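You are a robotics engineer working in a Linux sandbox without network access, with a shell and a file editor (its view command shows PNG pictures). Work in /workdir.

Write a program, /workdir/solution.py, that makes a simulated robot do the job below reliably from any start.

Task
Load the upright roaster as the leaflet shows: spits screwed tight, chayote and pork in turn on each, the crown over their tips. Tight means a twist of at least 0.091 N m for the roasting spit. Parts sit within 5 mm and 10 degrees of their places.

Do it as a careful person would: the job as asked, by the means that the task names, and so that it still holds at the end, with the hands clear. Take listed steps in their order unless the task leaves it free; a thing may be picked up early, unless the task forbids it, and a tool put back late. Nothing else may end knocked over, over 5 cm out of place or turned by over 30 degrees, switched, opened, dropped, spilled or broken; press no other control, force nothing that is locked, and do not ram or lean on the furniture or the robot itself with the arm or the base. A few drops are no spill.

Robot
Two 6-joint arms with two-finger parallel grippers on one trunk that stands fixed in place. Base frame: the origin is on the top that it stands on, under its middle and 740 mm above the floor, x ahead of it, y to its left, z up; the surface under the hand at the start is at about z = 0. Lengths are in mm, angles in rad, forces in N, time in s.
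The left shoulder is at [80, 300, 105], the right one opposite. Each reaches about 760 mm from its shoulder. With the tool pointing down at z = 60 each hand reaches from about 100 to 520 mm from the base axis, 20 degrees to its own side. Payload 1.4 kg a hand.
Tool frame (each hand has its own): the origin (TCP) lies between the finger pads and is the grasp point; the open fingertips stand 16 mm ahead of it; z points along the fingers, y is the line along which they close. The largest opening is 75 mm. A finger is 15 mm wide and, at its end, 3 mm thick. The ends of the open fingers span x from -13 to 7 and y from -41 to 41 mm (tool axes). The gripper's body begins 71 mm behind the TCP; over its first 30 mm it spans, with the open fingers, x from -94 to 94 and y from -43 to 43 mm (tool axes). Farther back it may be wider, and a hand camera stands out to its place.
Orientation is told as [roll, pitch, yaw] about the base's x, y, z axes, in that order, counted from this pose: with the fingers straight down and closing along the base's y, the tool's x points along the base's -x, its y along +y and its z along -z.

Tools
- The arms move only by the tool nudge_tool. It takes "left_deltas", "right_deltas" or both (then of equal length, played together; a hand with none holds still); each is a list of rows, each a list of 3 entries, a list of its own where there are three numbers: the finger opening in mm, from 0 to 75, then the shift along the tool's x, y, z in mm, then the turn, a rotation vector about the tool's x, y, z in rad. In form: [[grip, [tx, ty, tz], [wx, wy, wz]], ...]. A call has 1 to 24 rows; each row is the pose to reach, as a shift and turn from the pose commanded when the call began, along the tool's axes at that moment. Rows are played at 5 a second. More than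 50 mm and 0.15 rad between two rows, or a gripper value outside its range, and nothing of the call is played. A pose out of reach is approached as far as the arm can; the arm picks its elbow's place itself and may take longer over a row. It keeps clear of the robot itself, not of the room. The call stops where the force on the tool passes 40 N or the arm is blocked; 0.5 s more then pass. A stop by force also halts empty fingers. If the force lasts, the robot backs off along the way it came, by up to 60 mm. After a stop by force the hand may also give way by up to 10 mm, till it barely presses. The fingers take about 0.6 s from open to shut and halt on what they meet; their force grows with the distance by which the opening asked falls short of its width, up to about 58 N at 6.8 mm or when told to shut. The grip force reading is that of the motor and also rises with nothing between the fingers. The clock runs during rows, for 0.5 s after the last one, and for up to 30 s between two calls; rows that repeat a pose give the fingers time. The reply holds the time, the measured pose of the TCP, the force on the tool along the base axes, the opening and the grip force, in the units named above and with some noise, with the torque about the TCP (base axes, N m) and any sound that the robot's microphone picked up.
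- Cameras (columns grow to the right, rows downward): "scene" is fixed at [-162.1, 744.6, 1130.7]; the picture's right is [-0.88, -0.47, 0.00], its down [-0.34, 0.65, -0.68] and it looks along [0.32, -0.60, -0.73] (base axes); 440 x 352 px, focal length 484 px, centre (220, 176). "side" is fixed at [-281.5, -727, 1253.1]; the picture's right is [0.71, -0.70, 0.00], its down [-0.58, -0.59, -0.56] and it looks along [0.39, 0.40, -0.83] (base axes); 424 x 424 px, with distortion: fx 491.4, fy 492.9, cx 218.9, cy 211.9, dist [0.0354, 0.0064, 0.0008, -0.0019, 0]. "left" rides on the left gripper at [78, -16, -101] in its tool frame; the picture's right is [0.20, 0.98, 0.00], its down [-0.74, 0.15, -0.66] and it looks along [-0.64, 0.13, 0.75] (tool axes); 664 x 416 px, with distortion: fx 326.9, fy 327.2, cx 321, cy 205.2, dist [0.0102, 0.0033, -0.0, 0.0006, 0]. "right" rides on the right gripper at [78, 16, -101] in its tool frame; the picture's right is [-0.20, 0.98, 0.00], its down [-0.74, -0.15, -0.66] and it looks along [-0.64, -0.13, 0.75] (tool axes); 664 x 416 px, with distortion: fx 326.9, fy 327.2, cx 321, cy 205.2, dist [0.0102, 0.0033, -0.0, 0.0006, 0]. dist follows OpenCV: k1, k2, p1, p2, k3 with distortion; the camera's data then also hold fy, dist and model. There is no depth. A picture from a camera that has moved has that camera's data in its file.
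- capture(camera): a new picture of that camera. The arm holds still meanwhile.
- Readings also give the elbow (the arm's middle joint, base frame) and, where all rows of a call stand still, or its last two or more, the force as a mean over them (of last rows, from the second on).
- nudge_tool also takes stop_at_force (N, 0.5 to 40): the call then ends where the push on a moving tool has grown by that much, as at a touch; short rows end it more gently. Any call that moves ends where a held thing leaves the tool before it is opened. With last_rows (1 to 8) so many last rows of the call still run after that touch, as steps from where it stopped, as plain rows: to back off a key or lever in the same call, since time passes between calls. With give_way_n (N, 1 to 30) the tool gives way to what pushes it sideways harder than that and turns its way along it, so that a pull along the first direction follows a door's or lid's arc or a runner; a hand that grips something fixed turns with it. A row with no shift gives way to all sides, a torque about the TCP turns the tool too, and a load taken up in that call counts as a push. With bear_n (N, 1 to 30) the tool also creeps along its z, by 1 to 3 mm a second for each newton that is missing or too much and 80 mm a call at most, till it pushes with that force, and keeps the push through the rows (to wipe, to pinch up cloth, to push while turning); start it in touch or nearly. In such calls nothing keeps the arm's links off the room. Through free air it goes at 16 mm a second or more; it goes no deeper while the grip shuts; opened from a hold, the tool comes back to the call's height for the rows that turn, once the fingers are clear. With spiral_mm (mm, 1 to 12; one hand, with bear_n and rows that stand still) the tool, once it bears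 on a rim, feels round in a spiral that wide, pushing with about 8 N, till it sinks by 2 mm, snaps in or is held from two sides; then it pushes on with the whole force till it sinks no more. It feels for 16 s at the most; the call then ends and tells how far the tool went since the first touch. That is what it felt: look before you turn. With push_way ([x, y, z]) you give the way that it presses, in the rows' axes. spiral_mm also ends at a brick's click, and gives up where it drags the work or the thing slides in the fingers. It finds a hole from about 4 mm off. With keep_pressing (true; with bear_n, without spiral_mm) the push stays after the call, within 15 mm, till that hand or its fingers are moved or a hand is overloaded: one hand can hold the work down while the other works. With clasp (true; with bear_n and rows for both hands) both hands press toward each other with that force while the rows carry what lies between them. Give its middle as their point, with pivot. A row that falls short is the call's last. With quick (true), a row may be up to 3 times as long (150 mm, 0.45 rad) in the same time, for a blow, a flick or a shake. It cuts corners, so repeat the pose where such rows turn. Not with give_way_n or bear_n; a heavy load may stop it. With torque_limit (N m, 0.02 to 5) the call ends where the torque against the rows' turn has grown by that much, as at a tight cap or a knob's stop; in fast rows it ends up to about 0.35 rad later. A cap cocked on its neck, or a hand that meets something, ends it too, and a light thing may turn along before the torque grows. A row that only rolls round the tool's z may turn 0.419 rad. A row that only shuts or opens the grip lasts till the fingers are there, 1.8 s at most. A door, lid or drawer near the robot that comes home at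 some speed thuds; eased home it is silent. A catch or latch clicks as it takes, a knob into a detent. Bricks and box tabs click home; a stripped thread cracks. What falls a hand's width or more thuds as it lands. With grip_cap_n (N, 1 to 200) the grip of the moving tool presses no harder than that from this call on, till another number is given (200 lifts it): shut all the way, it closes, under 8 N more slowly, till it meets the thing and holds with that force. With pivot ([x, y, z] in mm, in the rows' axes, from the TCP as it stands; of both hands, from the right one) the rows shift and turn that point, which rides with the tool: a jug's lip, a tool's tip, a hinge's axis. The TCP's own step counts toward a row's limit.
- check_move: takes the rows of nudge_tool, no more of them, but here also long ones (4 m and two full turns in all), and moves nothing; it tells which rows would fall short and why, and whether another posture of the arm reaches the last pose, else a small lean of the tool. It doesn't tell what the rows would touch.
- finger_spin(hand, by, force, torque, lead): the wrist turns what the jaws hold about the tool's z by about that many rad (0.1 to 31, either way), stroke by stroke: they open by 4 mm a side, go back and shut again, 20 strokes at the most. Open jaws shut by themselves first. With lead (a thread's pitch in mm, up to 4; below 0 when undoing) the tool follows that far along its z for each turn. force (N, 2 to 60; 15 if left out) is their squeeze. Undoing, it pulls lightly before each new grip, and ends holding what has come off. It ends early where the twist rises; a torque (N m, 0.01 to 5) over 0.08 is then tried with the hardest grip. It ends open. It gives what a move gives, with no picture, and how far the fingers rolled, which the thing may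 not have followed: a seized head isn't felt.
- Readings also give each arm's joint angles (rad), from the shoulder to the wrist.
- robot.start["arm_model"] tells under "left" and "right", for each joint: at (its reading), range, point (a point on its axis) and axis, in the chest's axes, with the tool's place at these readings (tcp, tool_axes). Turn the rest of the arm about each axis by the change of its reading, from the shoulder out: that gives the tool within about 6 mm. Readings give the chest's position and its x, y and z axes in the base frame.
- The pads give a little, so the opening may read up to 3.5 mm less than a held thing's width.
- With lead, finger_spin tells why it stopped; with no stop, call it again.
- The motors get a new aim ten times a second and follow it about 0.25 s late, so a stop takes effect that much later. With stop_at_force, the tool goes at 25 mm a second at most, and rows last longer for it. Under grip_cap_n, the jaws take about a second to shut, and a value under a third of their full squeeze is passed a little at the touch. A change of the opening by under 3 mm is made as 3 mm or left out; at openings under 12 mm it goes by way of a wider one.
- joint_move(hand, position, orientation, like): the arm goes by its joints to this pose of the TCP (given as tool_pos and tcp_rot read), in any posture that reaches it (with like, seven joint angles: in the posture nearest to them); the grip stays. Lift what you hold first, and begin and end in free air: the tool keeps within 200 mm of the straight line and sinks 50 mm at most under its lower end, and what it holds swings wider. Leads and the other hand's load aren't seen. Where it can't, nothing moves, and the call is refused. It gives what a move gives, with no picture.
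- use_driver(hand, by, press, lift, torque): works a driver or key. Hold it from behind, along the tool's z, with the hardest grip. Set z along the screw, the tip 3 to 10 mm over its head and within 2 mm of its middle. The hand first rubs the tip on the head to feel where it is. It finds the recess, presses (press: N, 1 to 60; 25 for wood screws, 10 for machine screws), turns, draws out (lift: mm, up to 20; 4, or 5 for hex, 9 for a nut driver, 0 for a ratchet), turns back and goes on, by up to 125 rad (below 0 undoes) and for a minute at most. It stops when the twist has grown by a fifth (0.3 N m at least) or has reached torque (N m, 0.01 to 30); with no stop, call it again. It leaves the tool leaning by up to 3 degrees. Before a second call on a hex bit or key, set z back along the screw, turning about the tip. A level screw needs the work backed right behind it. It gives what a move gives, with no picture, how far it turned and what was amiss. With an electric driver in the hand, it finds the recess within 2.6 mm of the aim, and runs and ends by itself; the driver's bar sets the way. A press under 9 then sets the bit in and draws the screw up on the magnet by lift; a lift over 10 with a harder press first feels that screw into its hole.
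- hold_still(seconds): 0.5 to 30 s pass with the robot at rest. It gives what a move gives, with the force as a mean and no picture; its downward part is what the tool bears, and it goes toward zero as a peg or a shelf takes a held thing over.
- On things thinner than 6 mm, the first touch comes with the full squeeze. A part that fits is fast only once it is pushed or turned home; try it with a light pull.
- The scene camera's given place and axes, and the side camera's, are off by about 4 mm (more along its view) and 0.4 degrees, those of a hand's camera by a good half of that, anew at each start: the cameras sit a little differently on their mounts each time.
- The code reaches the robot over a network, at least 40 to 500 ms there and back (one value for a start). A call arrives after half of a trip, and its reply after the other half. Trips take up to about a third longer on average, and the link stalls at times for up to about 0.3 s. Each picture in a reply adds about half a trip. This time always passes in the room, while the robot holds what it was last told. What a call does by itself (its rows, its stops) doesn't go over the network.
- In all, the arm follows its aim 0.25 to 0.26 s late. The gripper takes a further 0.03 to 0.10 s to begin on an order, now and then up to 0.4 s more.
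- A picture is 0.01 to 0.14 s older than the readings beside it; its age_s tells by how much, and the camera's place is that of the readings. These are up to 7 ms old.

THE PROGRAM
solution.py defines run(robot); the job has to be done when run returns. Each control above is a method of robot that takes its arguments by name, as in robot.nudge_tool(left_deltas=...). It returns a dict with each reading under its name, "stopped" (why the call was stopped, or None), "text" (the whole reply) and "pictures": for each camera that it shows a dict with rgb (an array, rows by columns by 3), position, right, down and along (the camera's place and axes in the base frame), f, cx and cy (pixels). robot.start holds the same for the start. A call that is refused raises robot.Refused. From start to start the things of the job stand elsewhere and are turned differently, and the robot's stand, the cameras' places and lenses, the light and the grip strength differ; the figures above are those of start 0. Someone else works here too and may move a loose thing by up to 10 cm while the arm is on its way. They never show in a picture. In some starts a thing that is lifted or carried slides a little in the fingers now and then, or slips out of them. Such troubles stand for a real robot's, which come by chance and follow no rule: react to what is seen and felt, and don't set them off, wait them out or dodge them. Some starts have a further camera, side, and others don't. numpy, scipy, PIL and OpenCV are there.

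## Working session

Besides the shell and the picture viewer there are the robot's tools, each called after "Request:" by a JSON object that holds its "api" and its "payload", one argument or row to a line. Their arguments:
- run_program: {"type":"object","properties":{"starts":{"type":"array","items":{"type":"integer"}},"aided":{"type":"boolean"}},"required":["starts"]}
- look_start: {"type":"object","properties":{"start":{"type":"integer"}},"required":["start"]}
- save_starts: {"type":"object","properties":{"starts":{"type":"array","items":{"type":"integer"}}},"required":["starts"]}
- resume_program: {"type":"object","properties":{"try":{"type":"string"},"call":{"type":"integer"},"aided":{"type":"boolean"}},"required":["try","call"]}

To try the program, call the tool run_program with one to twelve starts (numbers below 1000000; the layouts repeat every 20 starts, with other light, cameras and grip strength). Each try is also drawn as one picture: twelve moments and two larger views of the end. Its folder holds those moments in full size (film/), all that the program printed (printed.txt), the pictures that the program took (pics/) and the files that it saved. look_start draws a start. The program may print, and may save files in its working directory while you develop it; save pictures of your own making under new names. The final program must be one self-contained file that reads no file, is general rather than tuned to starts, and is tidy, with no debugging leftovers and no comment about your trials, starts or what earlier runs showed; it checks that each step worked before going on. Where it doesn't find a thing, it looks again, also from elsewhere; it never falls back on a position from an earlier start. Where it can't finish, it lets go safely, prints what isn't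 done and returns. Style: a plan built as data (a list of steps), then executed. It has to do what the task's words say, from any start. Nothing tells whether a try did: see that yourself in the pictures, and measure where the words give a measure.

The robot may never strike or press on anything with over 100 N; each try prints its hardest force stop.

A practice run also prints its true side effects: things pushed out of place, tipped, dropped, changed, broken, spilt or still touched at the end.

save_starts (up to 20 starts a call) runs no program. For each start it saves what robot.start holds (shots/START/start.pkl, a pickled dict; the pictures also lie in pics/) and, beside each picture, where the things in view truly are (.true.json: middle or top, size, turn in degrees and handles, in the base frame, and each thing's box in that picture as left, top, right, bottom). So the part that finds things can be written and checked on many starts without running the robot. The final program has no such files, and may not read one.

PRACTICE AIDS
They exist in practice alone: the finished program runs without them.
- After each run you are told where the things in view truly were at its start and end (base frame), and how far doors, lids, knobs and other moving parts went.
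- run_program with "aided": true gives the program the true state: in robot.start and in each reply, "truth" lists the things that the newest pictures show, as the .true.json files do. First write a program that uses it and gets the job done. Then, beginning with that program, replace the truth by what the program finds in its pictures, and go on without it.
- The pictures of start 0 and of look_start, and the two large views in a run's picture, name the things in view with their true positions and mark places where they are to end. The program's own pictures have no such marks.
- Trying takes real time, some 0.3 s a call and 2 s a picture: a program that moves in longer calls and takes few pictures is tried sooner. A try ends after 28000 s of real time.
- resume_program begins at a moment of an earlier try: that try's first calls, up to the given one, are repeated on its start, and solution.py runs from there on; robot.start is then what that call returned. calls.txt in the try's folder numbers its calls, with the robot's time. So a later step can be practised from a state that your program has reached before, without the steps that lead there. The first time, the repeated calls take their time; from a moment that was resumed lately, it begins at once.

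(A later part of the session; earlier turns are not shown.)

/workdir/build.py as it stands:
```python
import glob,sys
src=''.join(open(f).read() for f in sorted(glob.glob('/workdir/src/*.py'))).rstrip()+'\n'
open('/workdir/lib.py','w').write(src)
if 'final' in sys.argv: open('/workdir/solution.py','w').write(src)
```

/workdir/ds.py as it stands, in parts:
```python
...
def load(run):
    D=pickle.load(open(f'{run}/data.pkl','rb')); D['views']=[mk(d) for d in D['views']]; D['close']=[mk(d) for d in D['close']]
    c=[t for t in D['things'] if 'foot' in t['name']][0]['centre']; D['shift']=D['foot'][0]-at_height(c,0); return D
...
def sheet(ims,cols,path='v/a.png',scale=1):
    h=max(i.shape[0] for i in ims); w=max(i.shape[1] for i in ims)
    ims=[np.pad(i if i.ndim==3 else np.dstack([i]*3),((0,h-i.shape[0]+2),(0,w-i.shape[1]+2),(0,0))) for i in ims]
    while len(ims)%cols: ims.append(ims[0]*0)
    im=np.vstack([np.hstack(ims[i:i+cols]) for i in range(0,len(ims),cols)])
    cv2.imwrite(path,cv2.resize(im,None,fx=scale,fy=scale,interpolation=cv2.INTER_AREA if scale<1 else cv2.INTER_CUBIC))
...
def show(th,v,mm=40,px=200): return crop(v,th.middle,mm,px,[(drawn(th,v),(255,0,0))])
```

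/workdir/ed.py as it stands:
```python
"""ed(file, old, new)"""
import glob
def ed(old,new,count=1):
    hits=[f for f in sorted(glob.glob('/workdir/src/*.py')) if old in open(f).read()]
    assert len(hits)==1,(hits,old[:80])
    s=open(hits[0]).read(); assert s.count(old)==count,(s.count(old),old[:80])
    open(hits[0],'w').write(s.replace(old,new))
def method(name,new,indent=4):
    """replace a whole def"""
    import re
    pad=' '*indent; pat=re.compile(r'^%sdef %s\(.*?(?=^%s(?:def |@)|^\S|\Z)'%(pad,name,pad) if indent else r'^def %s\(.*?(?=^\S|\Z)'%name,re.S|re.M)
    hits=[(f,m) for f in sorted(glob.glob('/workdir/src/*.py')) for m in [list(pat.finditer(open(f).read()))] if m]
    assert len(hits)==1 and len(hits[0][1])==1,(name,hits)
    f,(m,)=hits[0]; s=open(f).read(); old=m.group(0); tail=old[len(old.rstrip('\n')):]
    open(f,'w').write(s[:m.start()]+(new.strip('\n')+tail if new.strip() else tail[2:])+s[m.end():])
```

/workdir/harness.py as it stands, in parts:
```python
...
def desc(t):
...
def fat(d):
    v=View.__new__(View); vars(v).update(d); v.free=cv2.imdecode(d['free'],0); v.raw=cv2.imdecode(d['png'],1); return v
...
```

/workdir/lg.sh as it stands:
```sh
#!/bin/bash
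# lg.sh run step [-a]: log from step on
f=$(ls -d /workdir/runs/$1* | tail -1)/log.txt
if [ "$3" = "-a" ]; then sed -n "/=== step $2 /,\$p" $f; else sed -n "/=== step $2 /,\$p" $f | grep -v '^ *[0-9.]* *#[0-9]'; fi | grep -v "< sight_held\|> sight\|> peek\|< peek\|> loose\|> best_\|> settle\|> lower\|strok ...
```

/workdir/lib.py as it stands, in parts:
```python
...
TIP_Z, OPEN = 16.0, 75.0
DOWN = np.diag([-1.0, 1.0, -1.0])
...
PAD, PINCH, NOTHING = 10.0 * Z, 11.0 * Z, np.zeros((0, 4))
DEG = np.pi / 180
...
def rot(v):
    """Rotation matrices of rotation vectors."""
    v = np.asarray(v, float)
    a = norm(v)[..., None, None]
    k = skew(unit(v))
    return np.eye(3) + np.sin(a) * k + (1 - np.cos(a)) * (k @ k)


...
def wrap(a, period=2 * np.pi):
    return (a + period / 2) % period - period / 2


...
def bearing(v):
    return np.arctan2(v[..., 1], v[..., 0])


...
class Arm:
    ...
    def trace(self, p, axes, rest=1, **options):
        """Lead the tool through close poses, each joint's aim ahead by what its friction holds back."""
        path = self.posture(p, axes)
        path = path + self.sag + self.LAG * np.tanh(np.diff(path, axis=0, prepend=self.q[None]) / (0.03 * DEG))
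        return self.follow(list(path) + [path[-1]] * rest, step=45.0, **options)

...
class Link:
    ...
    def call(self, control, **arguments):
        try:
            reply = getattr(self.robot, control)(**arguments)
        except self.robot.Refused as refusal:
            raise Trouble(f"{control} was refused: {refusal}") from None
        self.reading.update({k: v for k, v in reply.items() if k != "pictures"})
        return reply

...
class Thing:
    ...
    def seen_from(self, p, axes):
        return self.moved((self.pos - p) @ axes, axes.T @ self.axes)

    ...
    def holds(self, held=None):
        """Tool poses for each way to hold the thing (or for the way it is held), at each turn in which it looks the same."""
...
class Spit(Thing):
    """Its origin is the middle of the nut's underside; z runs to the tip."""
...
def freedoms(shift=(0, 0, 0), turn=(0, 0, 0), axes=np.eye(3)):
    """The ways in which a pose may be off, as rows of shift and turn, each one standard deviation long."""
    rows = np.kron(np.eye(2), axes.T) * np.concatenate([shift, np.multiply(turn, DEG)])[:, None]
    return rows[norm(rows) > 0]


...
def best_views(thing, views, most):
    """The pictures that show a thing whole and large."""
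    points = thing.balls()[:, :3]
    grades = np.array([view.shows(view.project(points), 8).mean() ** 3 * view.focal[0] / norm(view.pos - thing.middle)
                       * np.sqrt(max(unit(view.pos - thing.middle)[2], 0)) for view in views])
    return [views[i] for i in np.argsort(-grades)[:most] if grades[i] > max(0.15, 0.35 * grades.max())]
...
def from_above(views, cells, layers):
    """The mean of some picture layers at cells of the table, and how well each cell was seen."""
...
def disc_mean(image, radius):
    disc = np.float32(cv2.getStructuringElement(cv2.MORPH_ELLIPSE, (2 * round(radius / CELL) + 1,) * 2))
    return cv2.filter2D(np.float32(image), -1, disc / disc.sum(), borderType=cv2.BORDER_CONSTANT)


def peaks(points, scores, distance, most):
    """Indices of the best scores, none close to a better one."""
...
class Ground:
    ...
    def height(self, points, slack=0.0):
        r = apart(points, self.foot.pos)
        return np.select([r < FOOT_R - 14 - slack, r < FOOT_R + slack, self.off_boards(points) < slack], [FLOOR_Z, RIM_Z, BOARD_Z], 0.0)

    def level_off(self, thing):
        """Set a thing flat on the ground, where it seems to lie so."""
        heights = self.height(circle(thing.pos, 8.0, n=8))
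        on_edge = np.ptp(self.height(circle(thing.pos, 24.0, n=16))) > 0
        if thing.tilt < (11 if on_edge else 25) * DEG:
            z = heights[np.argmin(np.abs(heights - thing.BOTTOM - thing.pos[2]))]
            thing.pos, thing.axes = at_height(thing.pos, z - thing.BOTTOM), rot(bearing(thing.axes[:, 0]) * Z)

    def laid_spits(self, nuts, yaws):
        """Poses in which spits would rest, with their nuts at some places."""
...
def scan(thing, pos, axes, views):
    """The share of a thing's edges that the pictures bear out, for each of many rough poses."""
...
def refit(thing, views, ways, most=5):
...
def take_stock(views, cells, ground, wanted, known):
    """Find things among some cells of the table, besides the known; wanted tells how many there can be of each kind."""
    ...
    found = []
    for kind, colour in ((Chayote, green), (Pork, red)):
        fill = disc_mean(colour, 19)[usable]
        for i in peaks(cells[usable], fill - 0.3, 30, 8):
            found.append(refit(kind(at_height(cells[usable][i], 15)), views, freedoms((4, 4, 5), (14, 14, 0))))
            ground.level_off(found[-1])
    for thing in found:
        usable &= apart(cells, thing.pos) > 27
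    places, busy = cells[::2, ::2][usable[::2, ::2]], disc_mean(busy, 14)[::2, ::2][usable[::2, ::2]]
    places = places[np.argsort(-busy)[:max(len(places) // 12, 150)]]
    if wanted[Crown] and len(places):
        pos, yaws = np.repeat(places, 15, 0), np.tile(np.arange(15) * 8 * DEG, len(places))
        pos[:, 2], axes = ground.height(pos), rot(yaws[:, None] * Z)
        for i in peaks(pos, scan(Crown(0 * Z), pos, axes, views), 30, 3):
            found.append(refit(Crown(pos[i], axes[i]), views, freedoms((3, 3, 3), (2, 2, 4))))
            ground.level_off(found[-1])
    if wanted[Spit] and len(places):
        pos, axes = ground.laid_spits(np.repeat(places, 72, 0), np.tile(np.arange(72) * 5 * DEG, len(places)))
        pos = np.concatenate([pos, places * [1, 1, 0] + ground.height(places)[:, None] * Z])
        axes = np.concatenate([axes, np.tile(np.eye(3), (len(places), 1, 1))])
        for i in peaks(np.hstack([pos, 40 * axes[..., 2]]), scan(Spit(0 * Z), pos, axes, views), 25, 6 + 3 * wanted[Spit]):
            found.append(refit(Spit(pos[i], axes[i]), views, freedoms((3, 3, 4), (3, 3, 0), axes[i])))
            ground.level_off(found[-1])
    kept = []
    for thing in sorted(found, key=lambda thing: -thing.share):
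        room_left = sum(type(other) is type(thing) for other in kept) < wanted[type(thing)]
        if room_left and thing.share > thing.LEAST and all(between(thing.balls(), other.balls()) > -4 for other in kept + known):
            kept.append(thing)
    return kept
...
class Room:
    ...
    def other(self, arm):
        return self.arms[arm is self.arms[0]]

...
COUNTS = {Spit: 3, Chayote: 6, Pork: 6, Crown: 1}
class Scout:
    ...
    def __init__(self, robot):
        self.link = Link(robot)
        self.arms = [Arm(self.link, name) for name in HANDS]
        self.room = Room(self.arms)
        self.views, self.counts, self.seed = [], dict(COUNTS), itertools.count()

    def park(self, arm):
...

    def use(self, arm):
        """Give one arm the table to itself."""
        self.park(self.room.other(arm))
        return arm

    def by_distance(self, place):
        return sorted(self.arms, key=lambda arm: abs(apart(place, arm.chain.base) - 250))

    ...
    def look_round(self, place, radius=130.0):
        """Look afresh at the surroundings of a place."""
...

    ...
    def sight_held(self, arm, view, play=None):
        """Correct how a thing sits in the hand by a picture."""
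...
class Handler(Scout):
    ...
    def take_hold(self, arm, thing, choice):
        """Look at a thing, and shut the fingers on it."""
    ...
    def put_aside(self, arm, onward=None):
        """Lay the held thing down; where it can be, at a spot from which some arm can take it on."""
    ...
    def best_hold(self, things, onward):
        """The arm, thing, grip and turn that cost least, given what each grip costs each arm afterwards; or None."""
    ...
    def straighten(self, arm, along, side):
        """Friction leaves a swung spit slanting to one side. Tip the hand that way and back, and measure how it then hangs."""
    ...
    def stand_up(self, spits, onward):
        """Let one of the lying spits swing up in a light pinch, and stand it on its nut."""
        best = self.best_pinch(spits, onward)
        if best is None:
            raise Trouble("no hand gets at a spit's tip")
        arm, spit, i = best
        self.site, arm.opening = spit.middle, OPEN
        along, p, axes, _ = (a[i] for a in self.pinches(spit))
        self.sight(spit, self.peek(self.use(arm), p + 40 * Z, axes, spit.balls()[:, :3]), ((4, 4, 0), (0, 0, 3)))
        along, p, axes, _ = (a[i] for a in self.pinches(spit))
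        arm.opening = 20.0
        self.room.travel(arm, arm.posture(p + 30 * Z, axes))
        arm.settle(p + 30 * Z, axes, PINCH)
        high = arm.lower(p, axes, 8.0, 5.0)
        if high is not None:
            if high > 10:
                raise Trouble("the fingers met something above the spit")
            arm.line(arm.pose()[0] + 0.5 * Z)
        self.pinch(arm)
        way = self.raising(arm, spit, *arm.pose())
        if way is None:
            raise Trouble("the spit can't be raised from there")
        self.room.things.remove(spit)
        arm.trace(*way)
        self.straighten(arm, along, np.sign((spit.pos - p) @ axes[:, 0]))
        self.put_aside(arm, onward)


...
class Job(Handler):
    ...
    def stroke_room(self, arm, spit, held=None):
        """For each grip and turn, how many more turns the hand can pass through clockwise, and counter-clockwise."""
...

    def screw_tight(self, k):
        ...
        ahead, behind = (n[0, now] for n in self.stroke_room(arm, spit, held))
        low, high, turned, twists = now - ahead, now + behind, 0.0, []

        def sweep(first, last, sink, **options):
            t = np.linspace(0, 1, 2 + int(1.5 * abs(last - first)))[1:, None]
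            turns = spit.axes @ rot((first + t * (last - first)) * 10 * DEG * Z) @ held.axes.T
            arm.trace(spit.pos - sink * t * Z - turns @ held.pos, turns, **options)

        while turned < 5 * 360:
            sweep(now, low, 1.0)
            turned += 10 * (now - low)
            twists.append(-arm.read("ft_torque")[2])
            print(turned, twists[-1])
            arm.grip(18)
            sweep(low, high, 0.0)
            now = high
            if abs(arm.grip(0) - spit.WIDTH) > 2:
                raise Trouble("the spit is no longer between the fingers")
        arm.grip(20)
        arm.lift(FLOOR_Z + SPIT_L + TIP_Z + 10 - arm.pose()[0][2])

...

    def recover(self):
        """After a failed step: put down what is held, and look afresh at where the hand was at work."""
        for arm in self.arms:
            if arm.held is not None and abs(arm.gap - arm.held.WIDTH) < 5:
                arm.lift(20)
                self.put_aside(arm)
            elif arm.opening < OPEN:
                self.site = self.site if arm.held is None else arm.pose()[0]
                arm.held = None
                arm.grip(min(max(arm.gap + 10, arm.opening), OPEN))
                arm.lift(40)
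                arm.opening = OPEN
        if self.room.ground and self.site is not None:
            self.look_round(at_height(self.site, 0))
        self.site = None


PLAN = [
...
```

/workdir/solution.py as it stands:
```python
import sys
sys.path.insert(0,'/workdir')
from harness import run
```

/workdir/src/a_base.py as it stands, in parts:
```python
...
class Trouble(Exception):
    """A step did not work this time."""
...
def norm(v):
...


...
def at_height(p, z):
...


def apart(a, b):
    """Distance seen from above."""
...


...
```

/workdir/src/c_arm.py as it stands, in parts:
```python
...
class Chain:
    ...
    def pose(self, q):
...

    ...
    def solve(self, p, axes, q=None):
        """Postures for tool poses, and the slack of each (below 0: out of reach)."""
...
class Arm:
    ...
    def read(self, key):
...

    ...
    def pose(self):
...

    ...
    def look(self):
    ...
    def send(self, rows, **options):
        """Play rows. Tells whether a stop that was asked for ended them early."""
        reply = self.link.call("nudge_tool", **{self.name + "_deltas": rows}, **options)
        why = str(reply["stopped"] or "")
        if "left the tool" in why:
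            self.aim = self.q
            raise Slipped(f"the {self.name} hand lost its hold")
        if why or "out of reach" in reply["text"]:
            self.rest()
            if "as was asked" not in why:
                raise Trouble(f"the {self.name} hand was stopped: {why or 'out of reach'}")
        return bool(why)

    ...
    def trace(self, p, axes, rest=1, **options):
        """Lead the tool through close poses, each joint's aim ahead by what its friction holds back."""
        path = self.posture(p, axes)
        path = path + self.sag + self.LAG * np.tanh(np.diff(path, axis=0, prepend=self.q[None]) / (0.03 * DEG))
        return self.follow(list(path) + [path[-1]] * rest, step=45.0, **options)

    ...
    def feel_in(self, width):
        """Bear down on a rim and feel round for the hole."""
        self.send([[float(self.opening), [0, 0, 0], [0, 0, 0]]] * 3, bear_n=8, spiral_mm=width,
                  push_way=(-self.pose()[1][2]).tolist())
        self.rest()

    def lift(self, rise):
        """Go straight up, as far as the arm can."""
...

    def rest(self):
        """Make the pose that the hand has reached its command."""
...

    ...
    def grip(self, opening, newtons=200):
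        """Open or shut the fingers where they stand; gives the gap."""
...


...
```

```bash
cd /workdir && cat > t40.py <<'E'
import pickle,sys
from ds import *
from harness import fat
views,a,r,truth=pickle.load(open('runs/034_start22/stock_0166.pkl','rb'))
views=[fat(v) for v in views]; cells,ground,wanted,known=a
print([(t['name'],t['centre'],t['tilt']) for t in truth if 'spit' in t['name']], wanted)
T=[t for t in truth if 'spit' in t['name'] and t['tilt']<10][0]
sp=Spit(np.array(T['centre'])-56*Z)
print('scan',scan(Spit(0*Z),sp.pos[None]+np.array([[0,0,0],[2,0,0],[0,2,0],[-2,0,0],[0,-2,0]]),np.tile(np.eye(3),(5,1,1)),views))
f=refit(sp,views,freedoms((3,3,4),(3,3,0))); print(f.pos,f.tilt/DEG,f.share,len(best_views(sp,views,5)))
(busy,),seen=from_above(views,cells,lambda v:[norm(v.all_edges)])
b=disc_mean(busy,14); i=np.unravel_index(np.argmin(apart(cells,sp.pos)),b.shape); print(b[i],np.percentile(b[seen>.3],[50,80,92,97]),seen[i])
sheet([show(f,v,90,300) for v in views],3)
E
python3 t40.py; W=170 ./lg.sh 034_start22 1 -a | grep -n "straighten" -A6 | head -30
```

```text
[('roasting spit', [340.0, 481.0, 15.0], 103), ('roasting spit', [288.0, -65.0, 56.0], 0)] {<class 'lib.Spit'>: 3, <class 'lib.Chayote'>: 6, <class 'lib.Pork'>: 6, <class 'lib.Crown'>: 1}
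scan [0.3 0.3 0.2 0.2 0.3]
[289.3 -67.6  -0.9] 0.46059697859081383 0.2797745683851219 3
0.25038636 [0.1 0.2 0.3 0.3] 1.3744696244932755
24: 199.2 > straighten left 97.00 1.00
25- 199.2 fit 109_002_spit spit@[349. 327.4 30.8] tilt6 yaw21 moved [-1. -0.8 -1.5] turn [-0.7 1.5 0.] share 0.53 vs truth [-2.8 -1.6 11.5] tilt5 yaw-171
26- 199.2 > put_aside left {right,left}
27- 199.2 < best_hold [right,spit@[190. 14.6 0.] tilt0 yaw0,[5,7]]
28- 199.2 > lay_down left spit@[190. 14.6 0.] tilt0 yaw0
29- 204.6 #110 l 20 p [190.1 22.2 136.6] F [0.4 0.7 -0.5] Tz 0.01 gap 6.8 4.4 
30- 204.6 fit 111_003_spit spit@[189.3 15.6 25.] tilt0 yaw-70 moved [0.9 -0.6 -0.5] turn [-0.3 -0.5 -0.] share 0.39 vs truth [-1.9 1.7 8.] tilt1 yaw99
--
130: 341.2 > straighten left 97.00 1.00
131- 341.2 fit 180_011_spit spit@[399.3 258.6 33.9] tilt2 yaw-22 moved [-0.8 -0. -2.2] turn [0.4 1.2 0.] share 0.45 
132- 341.2 > put_aside left {right,left}
133- 341.2 < best_hold [right,spit@[190. 12.4 0.] tilt0 yaw0,[5,7]]
134- 341.2 > lay_down left spit@[190. 12.4 0.] tilt0 yaw0
135- 347.4 #181 l 24 p [194.1 21.9 135.6] F [0.2 -2.4 0.1] Tz 0.02 gap 6.8 3.2 
136- 348.4 #182 l 2 p [194.9 20.1 135.] F [1.8 -2.7 0.1] Tz 0.00 gap 6.8 3.5 
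```

View /workdir/v/a.png

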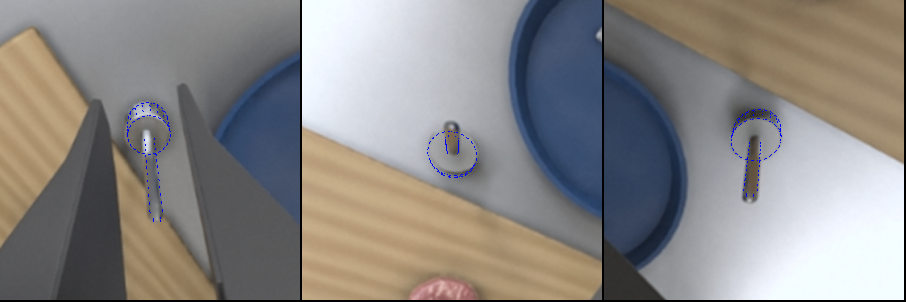

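```bash
cd /workdir
cat > e1.py <<'E'
from ed import *
ed('''            if "as was asked" not in why:
''','''            if "as was asked" not in why and "spiral_mm" not in options:
''')
ed('''                  push_way=(-self.pose()[1][2]).tolist())
        self.rest()
''','''                  push_way=(-self.pose()[1][2]).tolist())
        self.sag = np.zeros(6)
        self.rest()
''')
method('posture','''
    def posture(self, p, axes, near=None):
        q, slack = self.chain.solve(p, axes, self.q if near is None else near)
        if np.min(slack) < -0.005:
            raise Trouble(f"the {self.name} hand doesn't reach there")
        return q
''')
ed('''        path = self.posture(p, axes)
        path = path + self.sag + self.LAG * np.tanh(np.diff(path, axis=0, prepend=self.q[None]) / (0.03 * DEG))
''','''        path = [self.q]
        for i in range(0, len(p), 10):
            path.extend(self.posture(p[i:i + 10], axes[i:i + 10], path[-1]))
        path = path[1:] + self.sag + self.LAG * np.tanh(np.diff(path, axis=0) / (0.03 * DEG))
''')
method('straighten','''
    def sight_hanging(self, arm, along):
        """Measure how a pinched spit hangs; friction leaves it slanting."""
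        view = self.look(arm)
        p, axes = view.tool
        swings = rot(np.outer(np.arange(-50, 51, 2) * DEG, Y)) @ DOWN
        pos = PINCH - along * swings[..., 2]
        best = np.argmax(scan(Spit(0 * Z), p + pos @ axes.T, axes @ swings, [view]))
        arm.held = Spit(pos[best], swings[best])
        self.sight_held(arm, view, ((2, 0.5, 3), (1, 2, 0)))
''')
ed("self.straighten(arm, along, np.sign((spit.pos - p) @ axes[:, 0]))","self.sight_hanging(arm, along)")
# standing spits
ed('''    places, busy = cells[::2, ::2][usable[::2, ::2]], disc_mean(busy, 14)[::2, ::2][usable[::2, ::2]]
    places = places[np.argsort(-busy)[:max(len(places) // 12, 150)]]
''','''    places, busy = cells[::2, ::2][usable[::2, ::2]], disc_mean(busy, 14)[::2, ::2][usable[::2, ::2]]
    level = places * [1, 1, 0] + ground.height(places)[:, None] * Z
    places = places[np.argsort(-busy)[:max(len(places) // 12, 150)]]
''')
ed('''        pos, axes = ground.laid_spits(np.repeat(places, 72, 0), np.tile(np.arange(72) * 5 * DEG, len(places)))
        pos = np.concatenate([pos, places * [1, 1, 0] + ground.height(places)[:, None] * Z])
        axes = np.concatenate([axes, np.tile(np.eye(3), (len(places), 1, 1))])
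        for i in peaks(np.hstack([pos, 40 * axes[..., 2]]), scan(Spit(0 * Z), pos, axes, views), 25, 6 + 3 * wanted[Spit]):
            found.append(refit(Spit(pos[i], axes[i]), views, freedoms((3, 3, 4), (3, 3, 0), axes[i])))
            ground.level_off(found[-1])
''','''        pos, axes = ground.laid_spits(np.repeat(places, 72, 0), np.tile(np.arange(72) * 5 * DEG, len(places)))
        for i in peaks(np.hstack([pos, 40 * axes[..., 2]]), scan(Spit(0 * Z), pos, axes, views), 25, 6 + 3 * wanted[Spit]):
            found.append(refit(Spit(pos[i], axes[i]), views, freedoms((3, 3, 4), (3, 3, 0), axes[i])))
        for i in peaks(level, scan(Spit(0 * Z), level, np.tile(np.eye(3), (len(level), 1, 1)), views), 25, 3):
            found.append(refit(Spit(level[i]), views, freedoms((3, 3, 0))))
''')
method('use','''
    def use(self, arm):
        """Give one arm the table to itself."""
        self.park(self.room.other(arm))
        self.worker = arm
        return arm
''')
ed("self.views, self.counts, self.seed = [], dict(COUNTS), itertools.count()","self.worker, self.counts, self.seed = None, dict(COUNTS), itertools.count()")
method('recover','''
    def recover(self):
        """After a failed step: put down what is held, and look afresh at where the hand was at work."""
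        arm, site, self.site = self.worker, self.site, None
        if site is None:
            return
        if arm.held is not None and abs(arm.gap - arm.held.WIDTH) < 5:
            arm.lift(20)
            self.put_aside(arm)
        else:
            site = site if arm.held is None else arm.pose()[0]
            arm.held = None
            arm.grip(min(max(arm.gap + 10, arm.opening), OPEN))
            arm.lift(40)
        self.site = None
        self.look_round(at_height(site, 0))
''')
ed('''        while turned < 5 * 360:
            sweep(now, low, 1.0)
            turned += 10 * (now - low)
            twists.append(-arm.read("ft_torque")[2])
            print(turned, twists[-1])
            arm.grip(18)
''','''        while turned < 5 * 360:
            sweep(now, low, 1.0, rest=2)
            turned += 10 * (now - low)
            twists.append(arm.read("ft_torque")[2])
            arm.grip(18)
            twists[-1] -= arm.read("ft_torque")[2]
            print(turned, round(twists[-1], 2), end="; ")
''')
E
python3 e1.py && python3 build.py && cat > t41.py <<'E'
import pickle,sys,time
from ds import *
from harness import fat,desc
for f in sys.argv[1:]:
    views,a,r,truth=pickle.load(open(f,'rb'))
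    views=[fat(v) for v in views]; t=time.time()
    R=take_stock(views,*a); print(f,len(views),'%.0fs'%(time.time()-t),[desc(x)+' %.2f'%x.share for x in R if isinstance(x,Spit)],[(t['centre'],t['tilt']) for t in truth if 'spit' in t['name']])
E
python3 t41.py runs/034_start2[23]/stock_*.pkl; echo '{"tries":2,"stock":1,"last":6}' > cfg.json
```

```text
runs/034_start22/stock_0093.pkl 43 24s ['spit@[368.  272.3  26.2] tilt96 yaw-22 0.44', 'spit@[321.6 317.   25.2] tilt95 yaw21 0.43', 'spit@[394.9 471.3  23.1] tilt97 yaw171 0.37'] [([340.0, 481.0, 15.0], 103), ([371.0, 336.0, 20.0], 97)]
runs/034_start22/stock_0166.pkl 3 4s ['spit@[289.6 -67.7   0. ] tilt0 yaw0 0.28'] [([340.0, 481.0, 15.0], 103), ([288.0, -65.0, 56.0], 0)]
runs/034_start22/stock_0238.pkl 3 4s [] [([340.0, 481.0, 15.0], 103), ([288.0, -65.0, 56.0], 0)]
runs/034_start22/stock_0253.pkl 3 4s ['spit@[289.3 -68.    0. ] tilt0 yaw0 0.29'] [([340.0, 481.0, 15.0], 103), ([288.0, -65.0, 56.0], 0)]
runs/034_start23/stock_0092.pkl 42 23s ['spit@[307.7 293.4  24.8] tilt95 yaw23 0.43', 'spit@[501.9 108.5  27. ] tilt105 yaw-107 0.36', 'spit@[397.5 162.1  25.8] tilt96 yaw23 0.35'] [([446.0, 181.0, 20.0], 97), ([357.0, 309.0, 20.0], 97)]
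runs/034_start23/stock_0175.pkl 3 3s [] [([446.0, 181.0, 20.0], 97), ([388.0, -101.0, 67.0], 0)]
runs/034_start23/stock_0193.pkl 3 3s [] [([446.0, 181.0, 20.0], 97), ([388.0, -101.0, 66.0], 0)]
```

Request:
{"api": "run_program", "payload": {
  "starts": [22,23],
  "aided": true
}}

```text
start 22: the program ran to its end; ended at 329 s after 180 calls; force stops 0; side effects: none; picture: runs/035_start22/film.png
truly, at the start (base frame, mm): roaster foot middle [387.0, 46.0, 11.0], turned -176.0 degrees; chayote round middle [238.0, 475.0, 19.0], turned -25.0 degrees; pork round middle [199.0, -327.0, 19.0], turned 166.0 degrees; chayote round middle [253.0, 351.0, 19.0], turned 149.0 degrees; pork round middle [324.0, -160.0, 19.0], turned -90.0 degrees; chayote round middle [165.0, 412.0, 9.0], turned 106.0 degrees; pork round middle [158.0, -207.0, 9.0], turned -154.0 degrees; chayote round middle [258.0, 273.0, 19.0], turned 103.0 degrees; pork round middle [393.0, -180.0, 19.0], turned -105.0 degrees; chayote round middle [180.0, 194.0, 9.0], turned 2.0 degrees; pork round middle [291.0, -361.0, 19.0], turned -172.0 degrees; chayote round middle [188.0, 258.0, 15.0], turned 63.0 degrees; pork round middle [355.0, -312.0, 19.0], turned 37.0 degrees; roaster crown middle [509.0, -249.0, 25.0], turned -135.0 degrees; roasting spit middle [340.0, 481.0, 15.0], turned 128.0 degrees; roasting spit middle [371.0, 336.0, 20.0], turned 81.0 degrees
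truly, at the end (base frame, mm): roaster foot middle [387.0, 46.0, 11.0], turned -176.0 degrees; chayote round middle [238.0, 475.0, 19.0], turned -25.0 degrees; pork round middle [199.0, -327.0, 19.0], turned 166.0 degrees; chayote round middle [253.0, 351.0, 19.0], turned 149.0 degrees; pork round middle [324.0, -160.0, 19.0], turned -90.0 degrees; chayote round middle [165.0, 412.0, 9.0], turned 106.0 degrees; pork round middle [158.0, -207.0, 9.0], turned -154.0 degrees; chayote round middle [258.0, 273.0, 19.0], turned 103.0 degrees; pork round middle [393.0, -180.0, 19.0], turned -105.0 degrees; chayote round middle [180.0, 194.0, 9.0], turned 2.0 degrees; pork round middle [291.0, -361.0, 19.0], turned -172.0 degrees; chayote round middle [188.0, 258.0, 15.0], turned 63.0 degrees; pork round middle [355.0, -312.0, 19.0], turned 37.0 degrees; roaster crown middle [509.0, -249.0, 25.0], turned -135.0 degrees; roasting spit middle [340.0, 481.0, 15.0], turned 128.0 degrees; roasting spit middle [391.0, -6.0, 67.0], turned 73.0 degrees
screw spit 1 tight: the right hand doesn't reach there
screw spit 1 tight: the right hand doesn't reach there
FAILED at 2 screw spit 1 tight
end t=328 cpu=43

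start 23: the program ran to its end; ended at 843 s after 347 calls; force stops 0; side effects: none; picture: runs/035_start23/film.png
truly, at the start (base frame, mm): roaster foot middle [335.0, -100.0, 11.0], turned -91.0 degrees; chayote round middle [281.0, 340.0, 15.0], turned 161.0 degrees; pork round middle [236.0, -377.0, 19.0], turned 75.0 degrees; chayote round middle [174.0, 118.0, 9.0], turned 90.0 degrees; pork round middle [324.0, -310.0, 19.0], turned -90.0 degrees; chayote round middle [239.0, 171.0, 19.0], turned -77.0 degrees; pork round middle [248.0, -499.0, 19.0], turned 140.0 degrees; chayote round middle [260.0, 96.0, 19.0], turned 17.0 degrees; pork round middle [324.0, -390.0, 19.0], turned -90.0 degrees; chayote round middle [156.0, 202.0, 9.0], turned -59.0 degrees; pork round middle [172.0, -520.0, 9.0], turned 13.0 degrees; chayote round middle [322.0, 184.0, 19.0], turned 8.0 degrees; pork round middle [388.0, -469.0, 19.0], turned 28.0 degrees; roaster crown middle [438.0, -346.0, 25.0], turned -59.0 degrees; roasting spit middle [446.0, 181.0, 20.0], turned 83.0 degrees; roasting spit middle [357.0, 309.0, 20.0], turned 93.0 degrees
truly, at the end (base frame, mm): roaster foot middle [336.0, -100.0, 11.0], turned -92.0 degrees; chayote round middle [279.0, 342.0, 15.0], turned 159.0 degrees; pork round middle [236.0, -377.0, 19.0], turned 75.0 degrees; chayote round middle [174.0, 118.0, 9.0], turned 90.0 degrees; pork round middle [324.0, -310.0, 19.0], turned -90.0 degrees; chayote round middle [238.0, 172.0, 19.0], turned -76.0 degrees; pork round middle [248.0, -499.0, 19.0], turned 140.0 degrees; chayote round middle [260.0, 97.0, 19.0], turned 17.0 degrees; pork round middle [324.0, -390.0, 19.0], turned -90.0 degrees;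 chayote round middle [156.0, 202.0, 9.0], turned -59.0 degrees; pork round middle [172.0, -520.0, 9.0], turned 13.0 degrees; chayote round middle [321.0, 186.0, 19.0], turned 8.0 degrees; pork round middle [388.0, -469.0, 19.0], turned 28.0 degrees; roaster crown middle [438.0, -346.0, 25.0], turned -59.0 degrees; roasting spit middle [311.0, -54.0, 64.0], turned -14.0 degrees; roasting spit middle [388.0, -101.0, 64.0], turned 114.0 degrees
140.0 0.0; 370.0 0.04; 600.0 0.05; 830.0 0.02; 1060.0 -0.02; 1290.0 0.14; 1520.0 0.14; 1750.0 0.1; 1980.0 0.09; 150.0 0.02; 380.0 0.04; 610.0 -0.01; 840.0 0.02; 1070.0 0.07; 1300.0 0.07; 1530.0 0.07; 1760.0 0.1; 1990.0 0.07; set spit 3 on its stud: no hand gets at a spit's tip
set spit 3 on its stud: no hand gets at a spit's tip
FAILED at 5 set spit 3 on its stud
end t=843 cpu=51
```

```bash
cd /workdir && W=150 ./lg.sh 035_start22 2 -a | head -20; W=150 ./lg.sh 035_start23 2 -a | awk '/gap 5|gap 1[78]/' | sed 's/.*#/#/; s/ p \[/ [/; s/gap//' | sed -n '1,60p' | awk '{printf "%s | ", $0} NR%2==0{print ""}' | cut -c1-170 | sed -n 8,22p; grep -n "=== step" runs/035_start23/log.txt;  W=170 ./lg.sh 035_start23 5 | head
```

```text
 273.4 === step 2 screw spit 1 tight call 151
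 273.4 > screw_tight 0
 273.4 < best_hold [right,spit@[392.1 -9.7 10.] tilt0 yaw-86,[13,13]]
 273.4 > take_hold right spit@[392.1 -9.7 10.] tilt0 yaw-86 [13,13]
 275.3 #152 r 4 p [393.4 -12.2 136.4] F [3.7 1.6 1.4] Tz 0.01 gap 75.1 0.0 
 275.3 fit 153_009_spit spit@[392.7 -8.7 10.] tilt0 yaw-86 moved [0.6 1. 0.] turn [0. 0. 0.] share 0.48 vs truth [1.7 -2.7 -1.] tilt0 yaw73
 276.7 #154 r 3 p [394.5 -11.3 137.6] F [0.6 -0.2 -0.3] Tz 0.01 gap 24.1 0.1 
 276.7 < settle [-1.3 -0.1 -0.7]
 279.3 #155 r 9 {'s': 8} p [394.4 -9.9 91.8] F [3.8 2.3 0.1] Tz 0.04 gap 24.1 0.1 
 280.9 #156 r 5 {'s': 4} p [395.2 -10.3 87.5] F [3.9 2.1 1.8] Tz 0.02 gap 24.1 0.0 
 282.9 #157 r 6 p [395.2 -10.1 87.5] F [2.6 3.1 -0.2] Tz -0.01 gap 5.8 50.3 
 282.9 < screw_tight TROUBLE the right hand doesn't reach there
 282.9 > recover
 284.2 #158 r 2 p [395.5 -9.9 87.6] F [-1. -1.1 -1.2] Tz 0.03 gap 16.0 0.0 
 286.0 #159 r 6 p [395.2 -10.2 127.6] F [-3.7 -3.4 -2.3] Tz 0.01 gap 16.0 0.1 
 286.0 > look_round [392.1 -9.7 0.]
 290.2 #160 r 14 p [395.5 -121.5 207.9] F [1.3 1.3 1.5] Tz 0.01 gap 16.0 0.0 
 292.8 #162 r 9 p [463.7 -60.8 232.] F [-2. -2. -1.7] Tz -0.05 gap 16.0 0.1 
 298.4 #164 r 24 p [355.8 -65.1 245.2] F [2.5 0.8 1.] Tz 0.03 gap 16.0 0.0 
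 300.2 #165 r 6 p [361.8 -59. 265.1] F [2. 1.1 2.3] Tz 0.01 gap 16.0 0.1 
#163 r 14 [388.8 -103.7 84.9] F [1.8 1.2 4.] Tz 0.05  5.9 58.5  | #164 r 2 [388.3 -103.5 84.4] F [-3. -1.7 -1.] Tz 0.00  17.9 0.0  | 
#165 r 24 [385.5 -107.9 84.8] F [-0.8 -0.5 -1.] Tz 0.01  17.9 0.1  | #166 r 13 [389.6 -109.9 85.9] F [-1.1 0.1 0.4] Tz 0.01  17.9 0.2  | 
#167 r 6 [388.6 -109.4 85.2] F [-3. -0.3 -0.6] Tz -0.04  5.9 58.4  | #168 r 24 [386.3 -105.7 85.5] F [-3.6 -1.1 0.1] Tz 0.07  5.9 57.6  | 
#169 r 14 [388.6 -103.6 85.] F [-4.4 -0.8 -0.3] Tz 0.02  5.9 58.4  | #170 r 2 [388.5 -103.6 85.7] F [-3.3 -1.5 -0.9] Tz 0.00  17.9 0.0  | 
#171 r 24 [387.3 -107.9 87.2] F [-3.9 -1.8 -1.4] Tz -0.01  17.9 0.1  | #172 r 13 [389.3 -109.8 84.3] F [1.9 1.3 0.] Tz -0.02  17.9 0.1  | 
#173 r 6 [388.9 -109.6 84.2] F [-2.5 -0.6 -0.3] Tz -0.03  5.9 58.2  | #174 r 24 [386. -105.8 84.6] F [-5.5 -0.8 -0.5] Tz 0.02  5.9 58.2  | 
#175 r 14 [388.5 -103.6 84.2] F [-3.4 -1.3 -0.2] Tz 0.03  5.9 57.8  | #176 r 2 [388.1 -103.6 84.7] F [-3.2 -1.9 -0.2] Tz 0.05  17.9 0.0  | 
#177 r 24 [385.7 -108.3 83.8] F [0.7 0.1 -1.3] Tz -0.04  17.9 0.1  | #178 r 13 [389.3 -109.8 84.5] F [2. 2.4 1.6] Tz 0.00  17.9 0.0  | 
#179 r 6 [389. -110.4 84.6] F [-1.7 -0.4 0.4] Tz -0.05  5.9 57.7  | #180 r 24 [387. -105.9 85.1] F [1.1 1.1 2.3] Tz 0.08  5.8 57.7  | 
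#181 r 14 [388.5 -104.2 84.9] F [1.5 0.2 3.5] Tz 0.14  5.9 57.8  | #182 r 2 [388. -104.9 83.8] F [3.3 0.8 -0.3] Tz 0.00  17.9 0.0  | 
#183 r 24 [387. -108.2 85.6] F [1.6 0.7 -0.1] Tz -0.04  17.9 0.0  | #184 r 13 [389. -109.7 84.8] F [-1.2 -0.5 0.2] Tz -0.05  17.9 0.0  | 
#185 r 6 [388.8 -110. 85.3] F [-3.7 -1.5 -0.4] Tz -0.03  5.9 58.0  | #186 r 24 [387.5 -105.9 85.5] F [-0.2 0.5 4.] Tz 0.12  5.9 57.9  | 
#187 r 14 [388.5 -104.8 85.4] F [-0.3 -0.8 0.8] Tz 0.13  5.9 58.0  | #188 r 2 [388.4 -104.8 85.1] F [1.4 0.6 0.6] Tz -0.01  17.9 0.1  | 
#189 r 24 [386.3 -108.1 85.1] F [-1.5 -1.2 -1.1] Tz -0.01  17.9 0.1  | #190 r 13 [389. -109.9 84.7] F [-0.5 1. -0.7] Tz -0.02  17.9 0.1  | 
#191 r 6 [388.8 -110.4 84.7] F [-1.4 -0.1 -0.6] Tz -0.01  5.9 58.0  | #192 r 24 [386.9 -105.9 84.8] F [-0.5 1.3 1.4] Tz 0.12  5.8 57.8  | 
1:   0.0 === step 0 find the roaster and its parts call 0
82: 153.4 === step 1 set spit 1 on its stud call 92
202: 269.3 === step 2 screw spit 1 tight call 142
282: 473.0 === step 3 set spit 2 on its stud call 205
419: 608.7 === step 4 screw spit 2 tight call 272
502: 823.9 === step 5 set spit 3 on its stud call 338
 823.9 === step 5 set spit 3 on its stud call 338
 823.9 > set_spit 2
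 823.9 > fetch Spit 2
 823.9 > stand_up [spit@[502.5 109.2 27.4] tilt104 yaw-109] {left,right}
 823.9 < stand_up TROUBLE no hand gets at a spit's tip
 823.9 < fetch TROUBLE no hand gets at a spit's tip
 823.9 < set_spit TROUBLE no hand gets at a spit's tip
 823.9 > recover
 829.2 > look_round [314.9 -50.2 0.]
 843.1 > restock [view342,view345,view347] [314.9 -50.2 0.] 130.00
```

```bash
cd /workdir && cat > x_tq.py <<'E'
from lib import *
def main(job,log,S):
    roaster=job.room.roaster; k=0
    spit = Spit(roaster.at(roaster.STUDS[k]) + 2 * Z, roaster.axes)
    sweeps = {arm: sum(job.stroke_room(arm, spit)) for arm in job.arms}
    hold = job.best_hold([spit], {arm: np.where(n >= 4, 60 / np.clip(n, 1, 18), np.inf) for arm, n in sweeps.items()})
    arm, _, (grip, now) = hold
    job.take_hold(*hold)
    held, arm.held = spit.seen_from(*(a[grip, now] for a in spit.holds())), None
    def sweep(first,last,**o):
        t = np.linspace(0, 1, 2 + int(3 * abs(last - first)))[1:, None]
        turns = spit.axes @ rot((first + t * (last - first)) * 10 * DEG * Z) @ held.axes.T
        return arm.trace(spit.pos - turns @ held.pos, turns, **o)
    def at(): return bearing((spit.axes.T@arm.pose()[1]@held.axes)[:,0])/DEG/10
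    def yaw():
        arm.look(); return [(t['centre'],t['yaw']) for t in S['truth'] if 'foot' in t['name'] or 'spit' in t['name'] and t['tilt']<5]
    for cap,lim in ((200,.06),(200,.09),(200,.11),(200,.13),(200,.15),(200,.18),(40,.06),(40,.08),(40,.1)):
        arm.grip(18); a=now+wrap(at()-now,36); sweep(a,now+3); arm.grip(0,cap)
        r=sweep(now+3,now-4,torque_limit=lim); t=[arm.read('ft_torque')[2]]
        for _ in range(3): o=job.link.call('hold_still',seconds=0.5); t.append(arm.read('ft_torque')[2])
        print(cap,float(arm.read('finger_force')),lim,r,round(10*wrap(at()-now-3,36)),np.round(t,2).tolist(),yaw())
    print(o['text'][-900:])
E
echo '{"tries":2,"resume":["035_start23",205],"script":"x_tq"}' > cfg.json; grep -n "^20[45]" runs/035_start23/calls.txt | cut -c1-100
```

```text
204:204 471.3 s nudge_tool
205:205 473.0 s nudge_tool
```

Request:
{"api": "resume_program", "payload": {
  "try": "runs/035_start23",
  "call": 205,
  "aided": true
}}

```text
start 23: the program ran to its end; ended at 499 s after 12 calls; force stops 0; side effects: roaster spit is still touched; picture: runs/036_start23/film.png
truly, at the start (base frame, mm): roaster foot middle [335.0, -100.0, 11.0], turned -91.0 degrees; chayote round middle [281.0, 340.0, 15.0], turned 161.0 degrees; pork round middle [236.0, -377.0, 19.0], turned 75.0 degrees; chayote round middle [174.0, 118.0, 9.0], turned 90.0 degrees; pork round middle [324.0, -310.0, 19.0], turned -90.0 degrees; chayote round middle [239.0, 171.0, 19.0], turned -77.0 degrees; pork round middle [248.0, -499.0, 19.0], turned 140.0 degrees; chayote round middle [260.0, 96.0, 19.0], turned 17.0 degrees; pork round middle [324.0, -390.0, 19.0], turned -90.0 degrees; chayote round middle [156.0, 202.0, 9.0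], turned -59.0 degrees; pork round middle [172.0, -520.0, 9.0], turned 13.0 degrees; chayote round middle [322.0, 184.0, 19.0], turned 8.0 degrees; pork round middle [388.0, -469.0, 19.0], turned 28.0 degrees; roaster crown middle [438.0, -346.0, 25.0], turned -59.0 degrees; roasting spit middle [446.0, 181.0, 20.0], turned 83.0 degrees; roasting spit middle [357.0, 309.0, 20.0], turned 93.0 degrees
truly, at the end (base frame, mm): roaster foot middle [336.0, -100.0, 11.0], turned -91.0 degrees; chayote round middle [281.0, 340.0, 15.0], turned 161.0 degrees; pork round middle [236.0, -377.0, 19.0], turned 75.0 degrees; chayote round middle [174.0, 118.0, 9.0], turned 90.0 degrees; pork round middle [324.0, -310.0, 19.0], turned -90.0 degrees; chayote round middle [239.0, 171.0, 19.0], turned -77.0 degrees; pork round middle [248.0, -499.0, 19.0], turned 140.0 degrees; chayote round middle [260.0, 96.0, 19.0], turned 17.0 degrees; pork round middle [324.0, -390.0, 19.0], turned -90.0 degrees; chayote round middle [156.0, 202.0, 9.0], turned -59.0 degrees; pork round middle [172.0, -520.0, 9.0], turned 13.0 degrees; chayote round middle [322.0, 184.0, 19.0], turned 7.0 degrees; pork round middle [388.0, -469.0, 19.0], turned 28.0 degrees; roaster crown middle [438.0, -346.0, 25.0], turned -59.0 degrees; roasting spit middle [446.0, 181.0, 20.0], turned 82.0 degrees; roasting spit middle [388.0, -101.0, 64.0], turned 114.0 degrees
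^^^^^^^^
  File "/workdir/lib.py", line 486, in play
    if self.send([[float(self.opening), a.tolist(), b.tolist()] for a, b in zip((p - p0) @ axes0, rotvec(axes0.T @ axes))], **options):
       ~~~~~~~~~^^^^^^^^^^^^^^^^^^^^^^^^^^^^^^^^^^^^^^^^^^^^^^^^^^^^^^^^^^^^^^^^^^^^^^^^^^^^^^^^^^^^^^^^^^^^^^^^^^^^^^^^^^^^^^^^^^^^^^
  File "/workdir/lib.py", line 476, in send
    raise Trouble(f"the {self.name} hand was stopped: {why or 'out of reach'}")
lib.Trouble: the right hand was stopped: stopped in row 4 (right hand): the torque grew by the amount asked; the commanded pose is now the measured one
```

```bash
cd /workdir && python3 - <<'E'
from ed import *
ed('"as was asked" not in why','"asked" not in why')
E
python3 build.py; cat cfg.json
```

```text
{"tries":2,"resume":["035_start23",205],"script":"x_tq"}
```

Request:
{"api": "resume_program", "payload": {
  "try": "runs/035_start23",
  "call": 205,
  "aided": true
}}

```text
start 23: the program ran to its end; ended at 659 s after 81 calls; force stops 0; side effects: roaster spit is still touched; picture: runs/037_start23/film.png
truly, at the start (base frame, mm): roaster foot middle [335.0, -100.0, 11.0], turned -91.0 degrees; chayote round middle [281.0, 340.0, 15.0], turned 161.0 degrees; pork round middle [236.0, -377.0, 19.0], turned 75.0 degrees; chayote round middle [174.0, 118.0, 9.0], turned 90.0 degrees; pork round middle [324.0, -310.0, 19.0], turned -90.0 degrees; chayote round middle [239.0, 171.0, 19.0], turned -77.0 degrees; pork round middle [248.0, -499.0, 19.0], turned 140.0 degrees; chayote round middle [260.0, 96.0, 19.0], turned 17.0 degrees; pork round middle [324.0, -390.0, 19.0], turned -90.0 degrees; chayote round middle [156.0, 202.0, 9.0], turned -59.0 degrees; pork round middle [172.0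, -520.0, 9.0], turned 13.0 degrees; chayote round middle [322.0, 184.0, 19.0], turned 8.0 degrees; pork round middle [388.0, -469.0, 19.0], turned 28.0 degrees; roaster crown middle [438.0, -346.0, 25.0], turned -59.0 degrees; roasting spit middle [446.0, 181.0, 20.0], turned 83.0 degrees; roasting spit middle [357.0, 309.0, 20.0], turned 93.0 degrees
truly, at the end (base frame, mm): roaster foot middle [336.0, -100.0, 11.0], turned -92.0 degrees; chayote round middle [281.0, 340.0, 15.0], turned 161.0 degrees; pork round middle [236.0, -377.0, 19.0], turned 75.0 degrees; chayote round middle [174.0, 118.0, 9.0], turned 90.0 degrees; pork round middle [324.0, -310.0, 19.0], turned -90.0 degrees; chayote round middle [239.0, 171.0, 19.0], turned -77.0 degrees; pork round middle [248.0, -499.0, 19.0], turned 140.0 degrees; chayote round middle [260.0, 96.0, 19.0], turned 17.0 degrees; pork round middle [324.0, -390.0, 19.0], turned -90.0 degrees; chayote round middle [156.0, 202.0, 9.0], turned -59.0 degrees; pork round middle [172.0, -520.0, 9.0], turned 13.0 degrees; pork round middle [388.0, -469.0, 19.0], turned 28.0 degrees; roaster crown middle [438.0, -346.0, 25.0], turned -59.0 degrees; roasting spit middle [446.0, 181.0, 20.0], turned 82.0 degrees; roasting spit middle [388.0, -102.0, 64.0], turned 114.0 degrees; roasting spit middle [481.0, 53.0, 16.0], turned -149.0 degrees
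200 58.7 0.06 True -9 [-0.06, 0.0, -0.06, 0.0] [([336.0, -100.0, 11.0], -91.0), ([388.0, -101.0, 64.0], 114.0)]
200 57.8 0.09 True -14 [-0.01, -0.01, 0.02, 0.03] [([336.0, -100.0, 11.0], -91.0), ([388.0, -101.0, 64.0], 114.0)]
200 58.6 0.11 False -70 [0.08, 0.07, 0.04, 0.06] [([336.0, -100.0, 11.0], -92.0), ([388.0, -101.0, 64.0], 114.0)]
200 58.0 0.13 False -70 [0.11, 0.08, 0.07, 0.02] [([336.0, -100.0, 11.0], -92.0), ([388.0, -102.0, 64.0], 114.0)]
200 58.1 0.15 False -70 [0.06, 0.09, 0.09, 0.09] [([336.0, -100.0, 11.0], -92.0), ([388.0, -102.0, 64.0], 114.0)]
200 58.2 0.18 False -70 [0.05, 0.07, 0.05, 0.06] [([336.0, -100.0, 11.0], -92.0), ([388.0, -102.0, 64.0], 114.0)]
40 34.3 0.06 False -70 [0.08, 0.04, 0.08, 0.08] [([336.0, -100.0, 11.0], -92.0), ([388.0, -101.0, 64.0], 114.0)]
40 34.7 0.08 False -70 [0.08, 0.03, 0.06, 0.05] [([336.0, -100.0, 11.0], -92.0), ([388.0, -101.0, 64.0], 114.0)]
40 35.6 0.1 False -70 [0.08, 0.05, 0.03, 0.04] [([336.0, -100.0, 11.0], -92.0), ([388.0, -102.0, 64.0], 114.0)]
time: 658.5
left_tool_pos: [190.5, 489.1, 148.9]
left_tcp_rot: [-0.002, -0.251, 0.951]
left_wrist_force: [-0.3, 0.4, 0.5]
left_mean force: [-0.31, -0.14, -0.01]
left_ft_torque: [-0.01, -0.03, -0.03]
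left_finger_gap: 23.7
left_finger_force: 0.0
left_joint angles: [-0.967, -0.22, 0.0, 1.911, 1.199, 1.566, -0.014]
left_elbow: [39.1, 268.8, 362.9]
right_tool_pos: [386.3, -106.7, 84.9]
right_tcp_rot: [0.028, -0.129, 0.295]
right_wrist_force: [0.1, 0.8, 1.3]
right_mean force: [-0.51, 0.62, -0.06]
right_ft_torque: [-0.03, 0.0, 0.04]
right_finger_gap: 6.1
right_finger_force: 35.6
right_joint angles: [0.51, 0.464, 0.0, 1.396, 1.148, 1.571, 0.215]
right_elbow: [181.0, -232.1, 341.0]
chest position: [-0.1, -0.0, 104.8]
chest axes: [[1.0, 0.0, 0.0], [0.0, 1.0, 0.0], [0.0, 0.0, 1.0]]
```

```bash
cd /workdir
ls shots | tr '\n' ' '; python3 - <<'E'
import json,glob
for s in range(20):
    try: T=json.load(open(glob.glob(f'/workdir/shots/{s}/pics/*scene.true.json')[0]))
    except Exception as e: print(s,e); continue
    T=T['things'] if isinstance(T,dict) else T
    if s==0: print([t for t in T if 'spit' in t['name']][0])
    print(s,[(t['centre'][:2],t['yaw']) for t in T if 'foot' in t['name']],end=' ')
E
```

```text
0 1 10 11 12 13 14 15 16 17 18 19 2 3 4 5 6 7 8 9 {'name': 'roasting spit', 'centre': [357.0, 283.0, 14.0], 'size': [28.0, 28.0, 112.0], 'yaw': -21.0, 'tilt': 90, 'foot_top_z': [-3.0, 31.0], 'box': [105, 273, 144, 303]}
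0 [([337.0, -151.0], -86.0)] 1 [([349.0, 18.0], -90.0)] 2 [([387.0, 46.0], -176.0)] 3 [([335.0, -100.0], -91.0)] 4 [([344.0, 55.0], -90.0)] 5 [([344.0, -45.0], -90.0)] 6 [([338.0, -52.0], -97.0)] 7 [([361.0, -103.0], 94.0)] 8 [([365.0, -171.0], -176.0)] 9 [([344.0, -145.0], -90.0)] 10 [([339.0, 195.0], 11.0)] 11 [([344.0, -45.0], -90.0)] 12 [([344.0, 155.0], -90.0)] 13 [([392.0, 58.0], 94.0)] 14 [([355.0, -252.0], -91.0)] 15 [([398.0, -258.0], -87.0)] 16 [([351.0, -49.0], -95.0)] 17 [([389.0, -105.0], 8.0)] 18 [([344.0, -145.0], -90.0)] 19 [([363.0, -47.0], -23.0)] 
```

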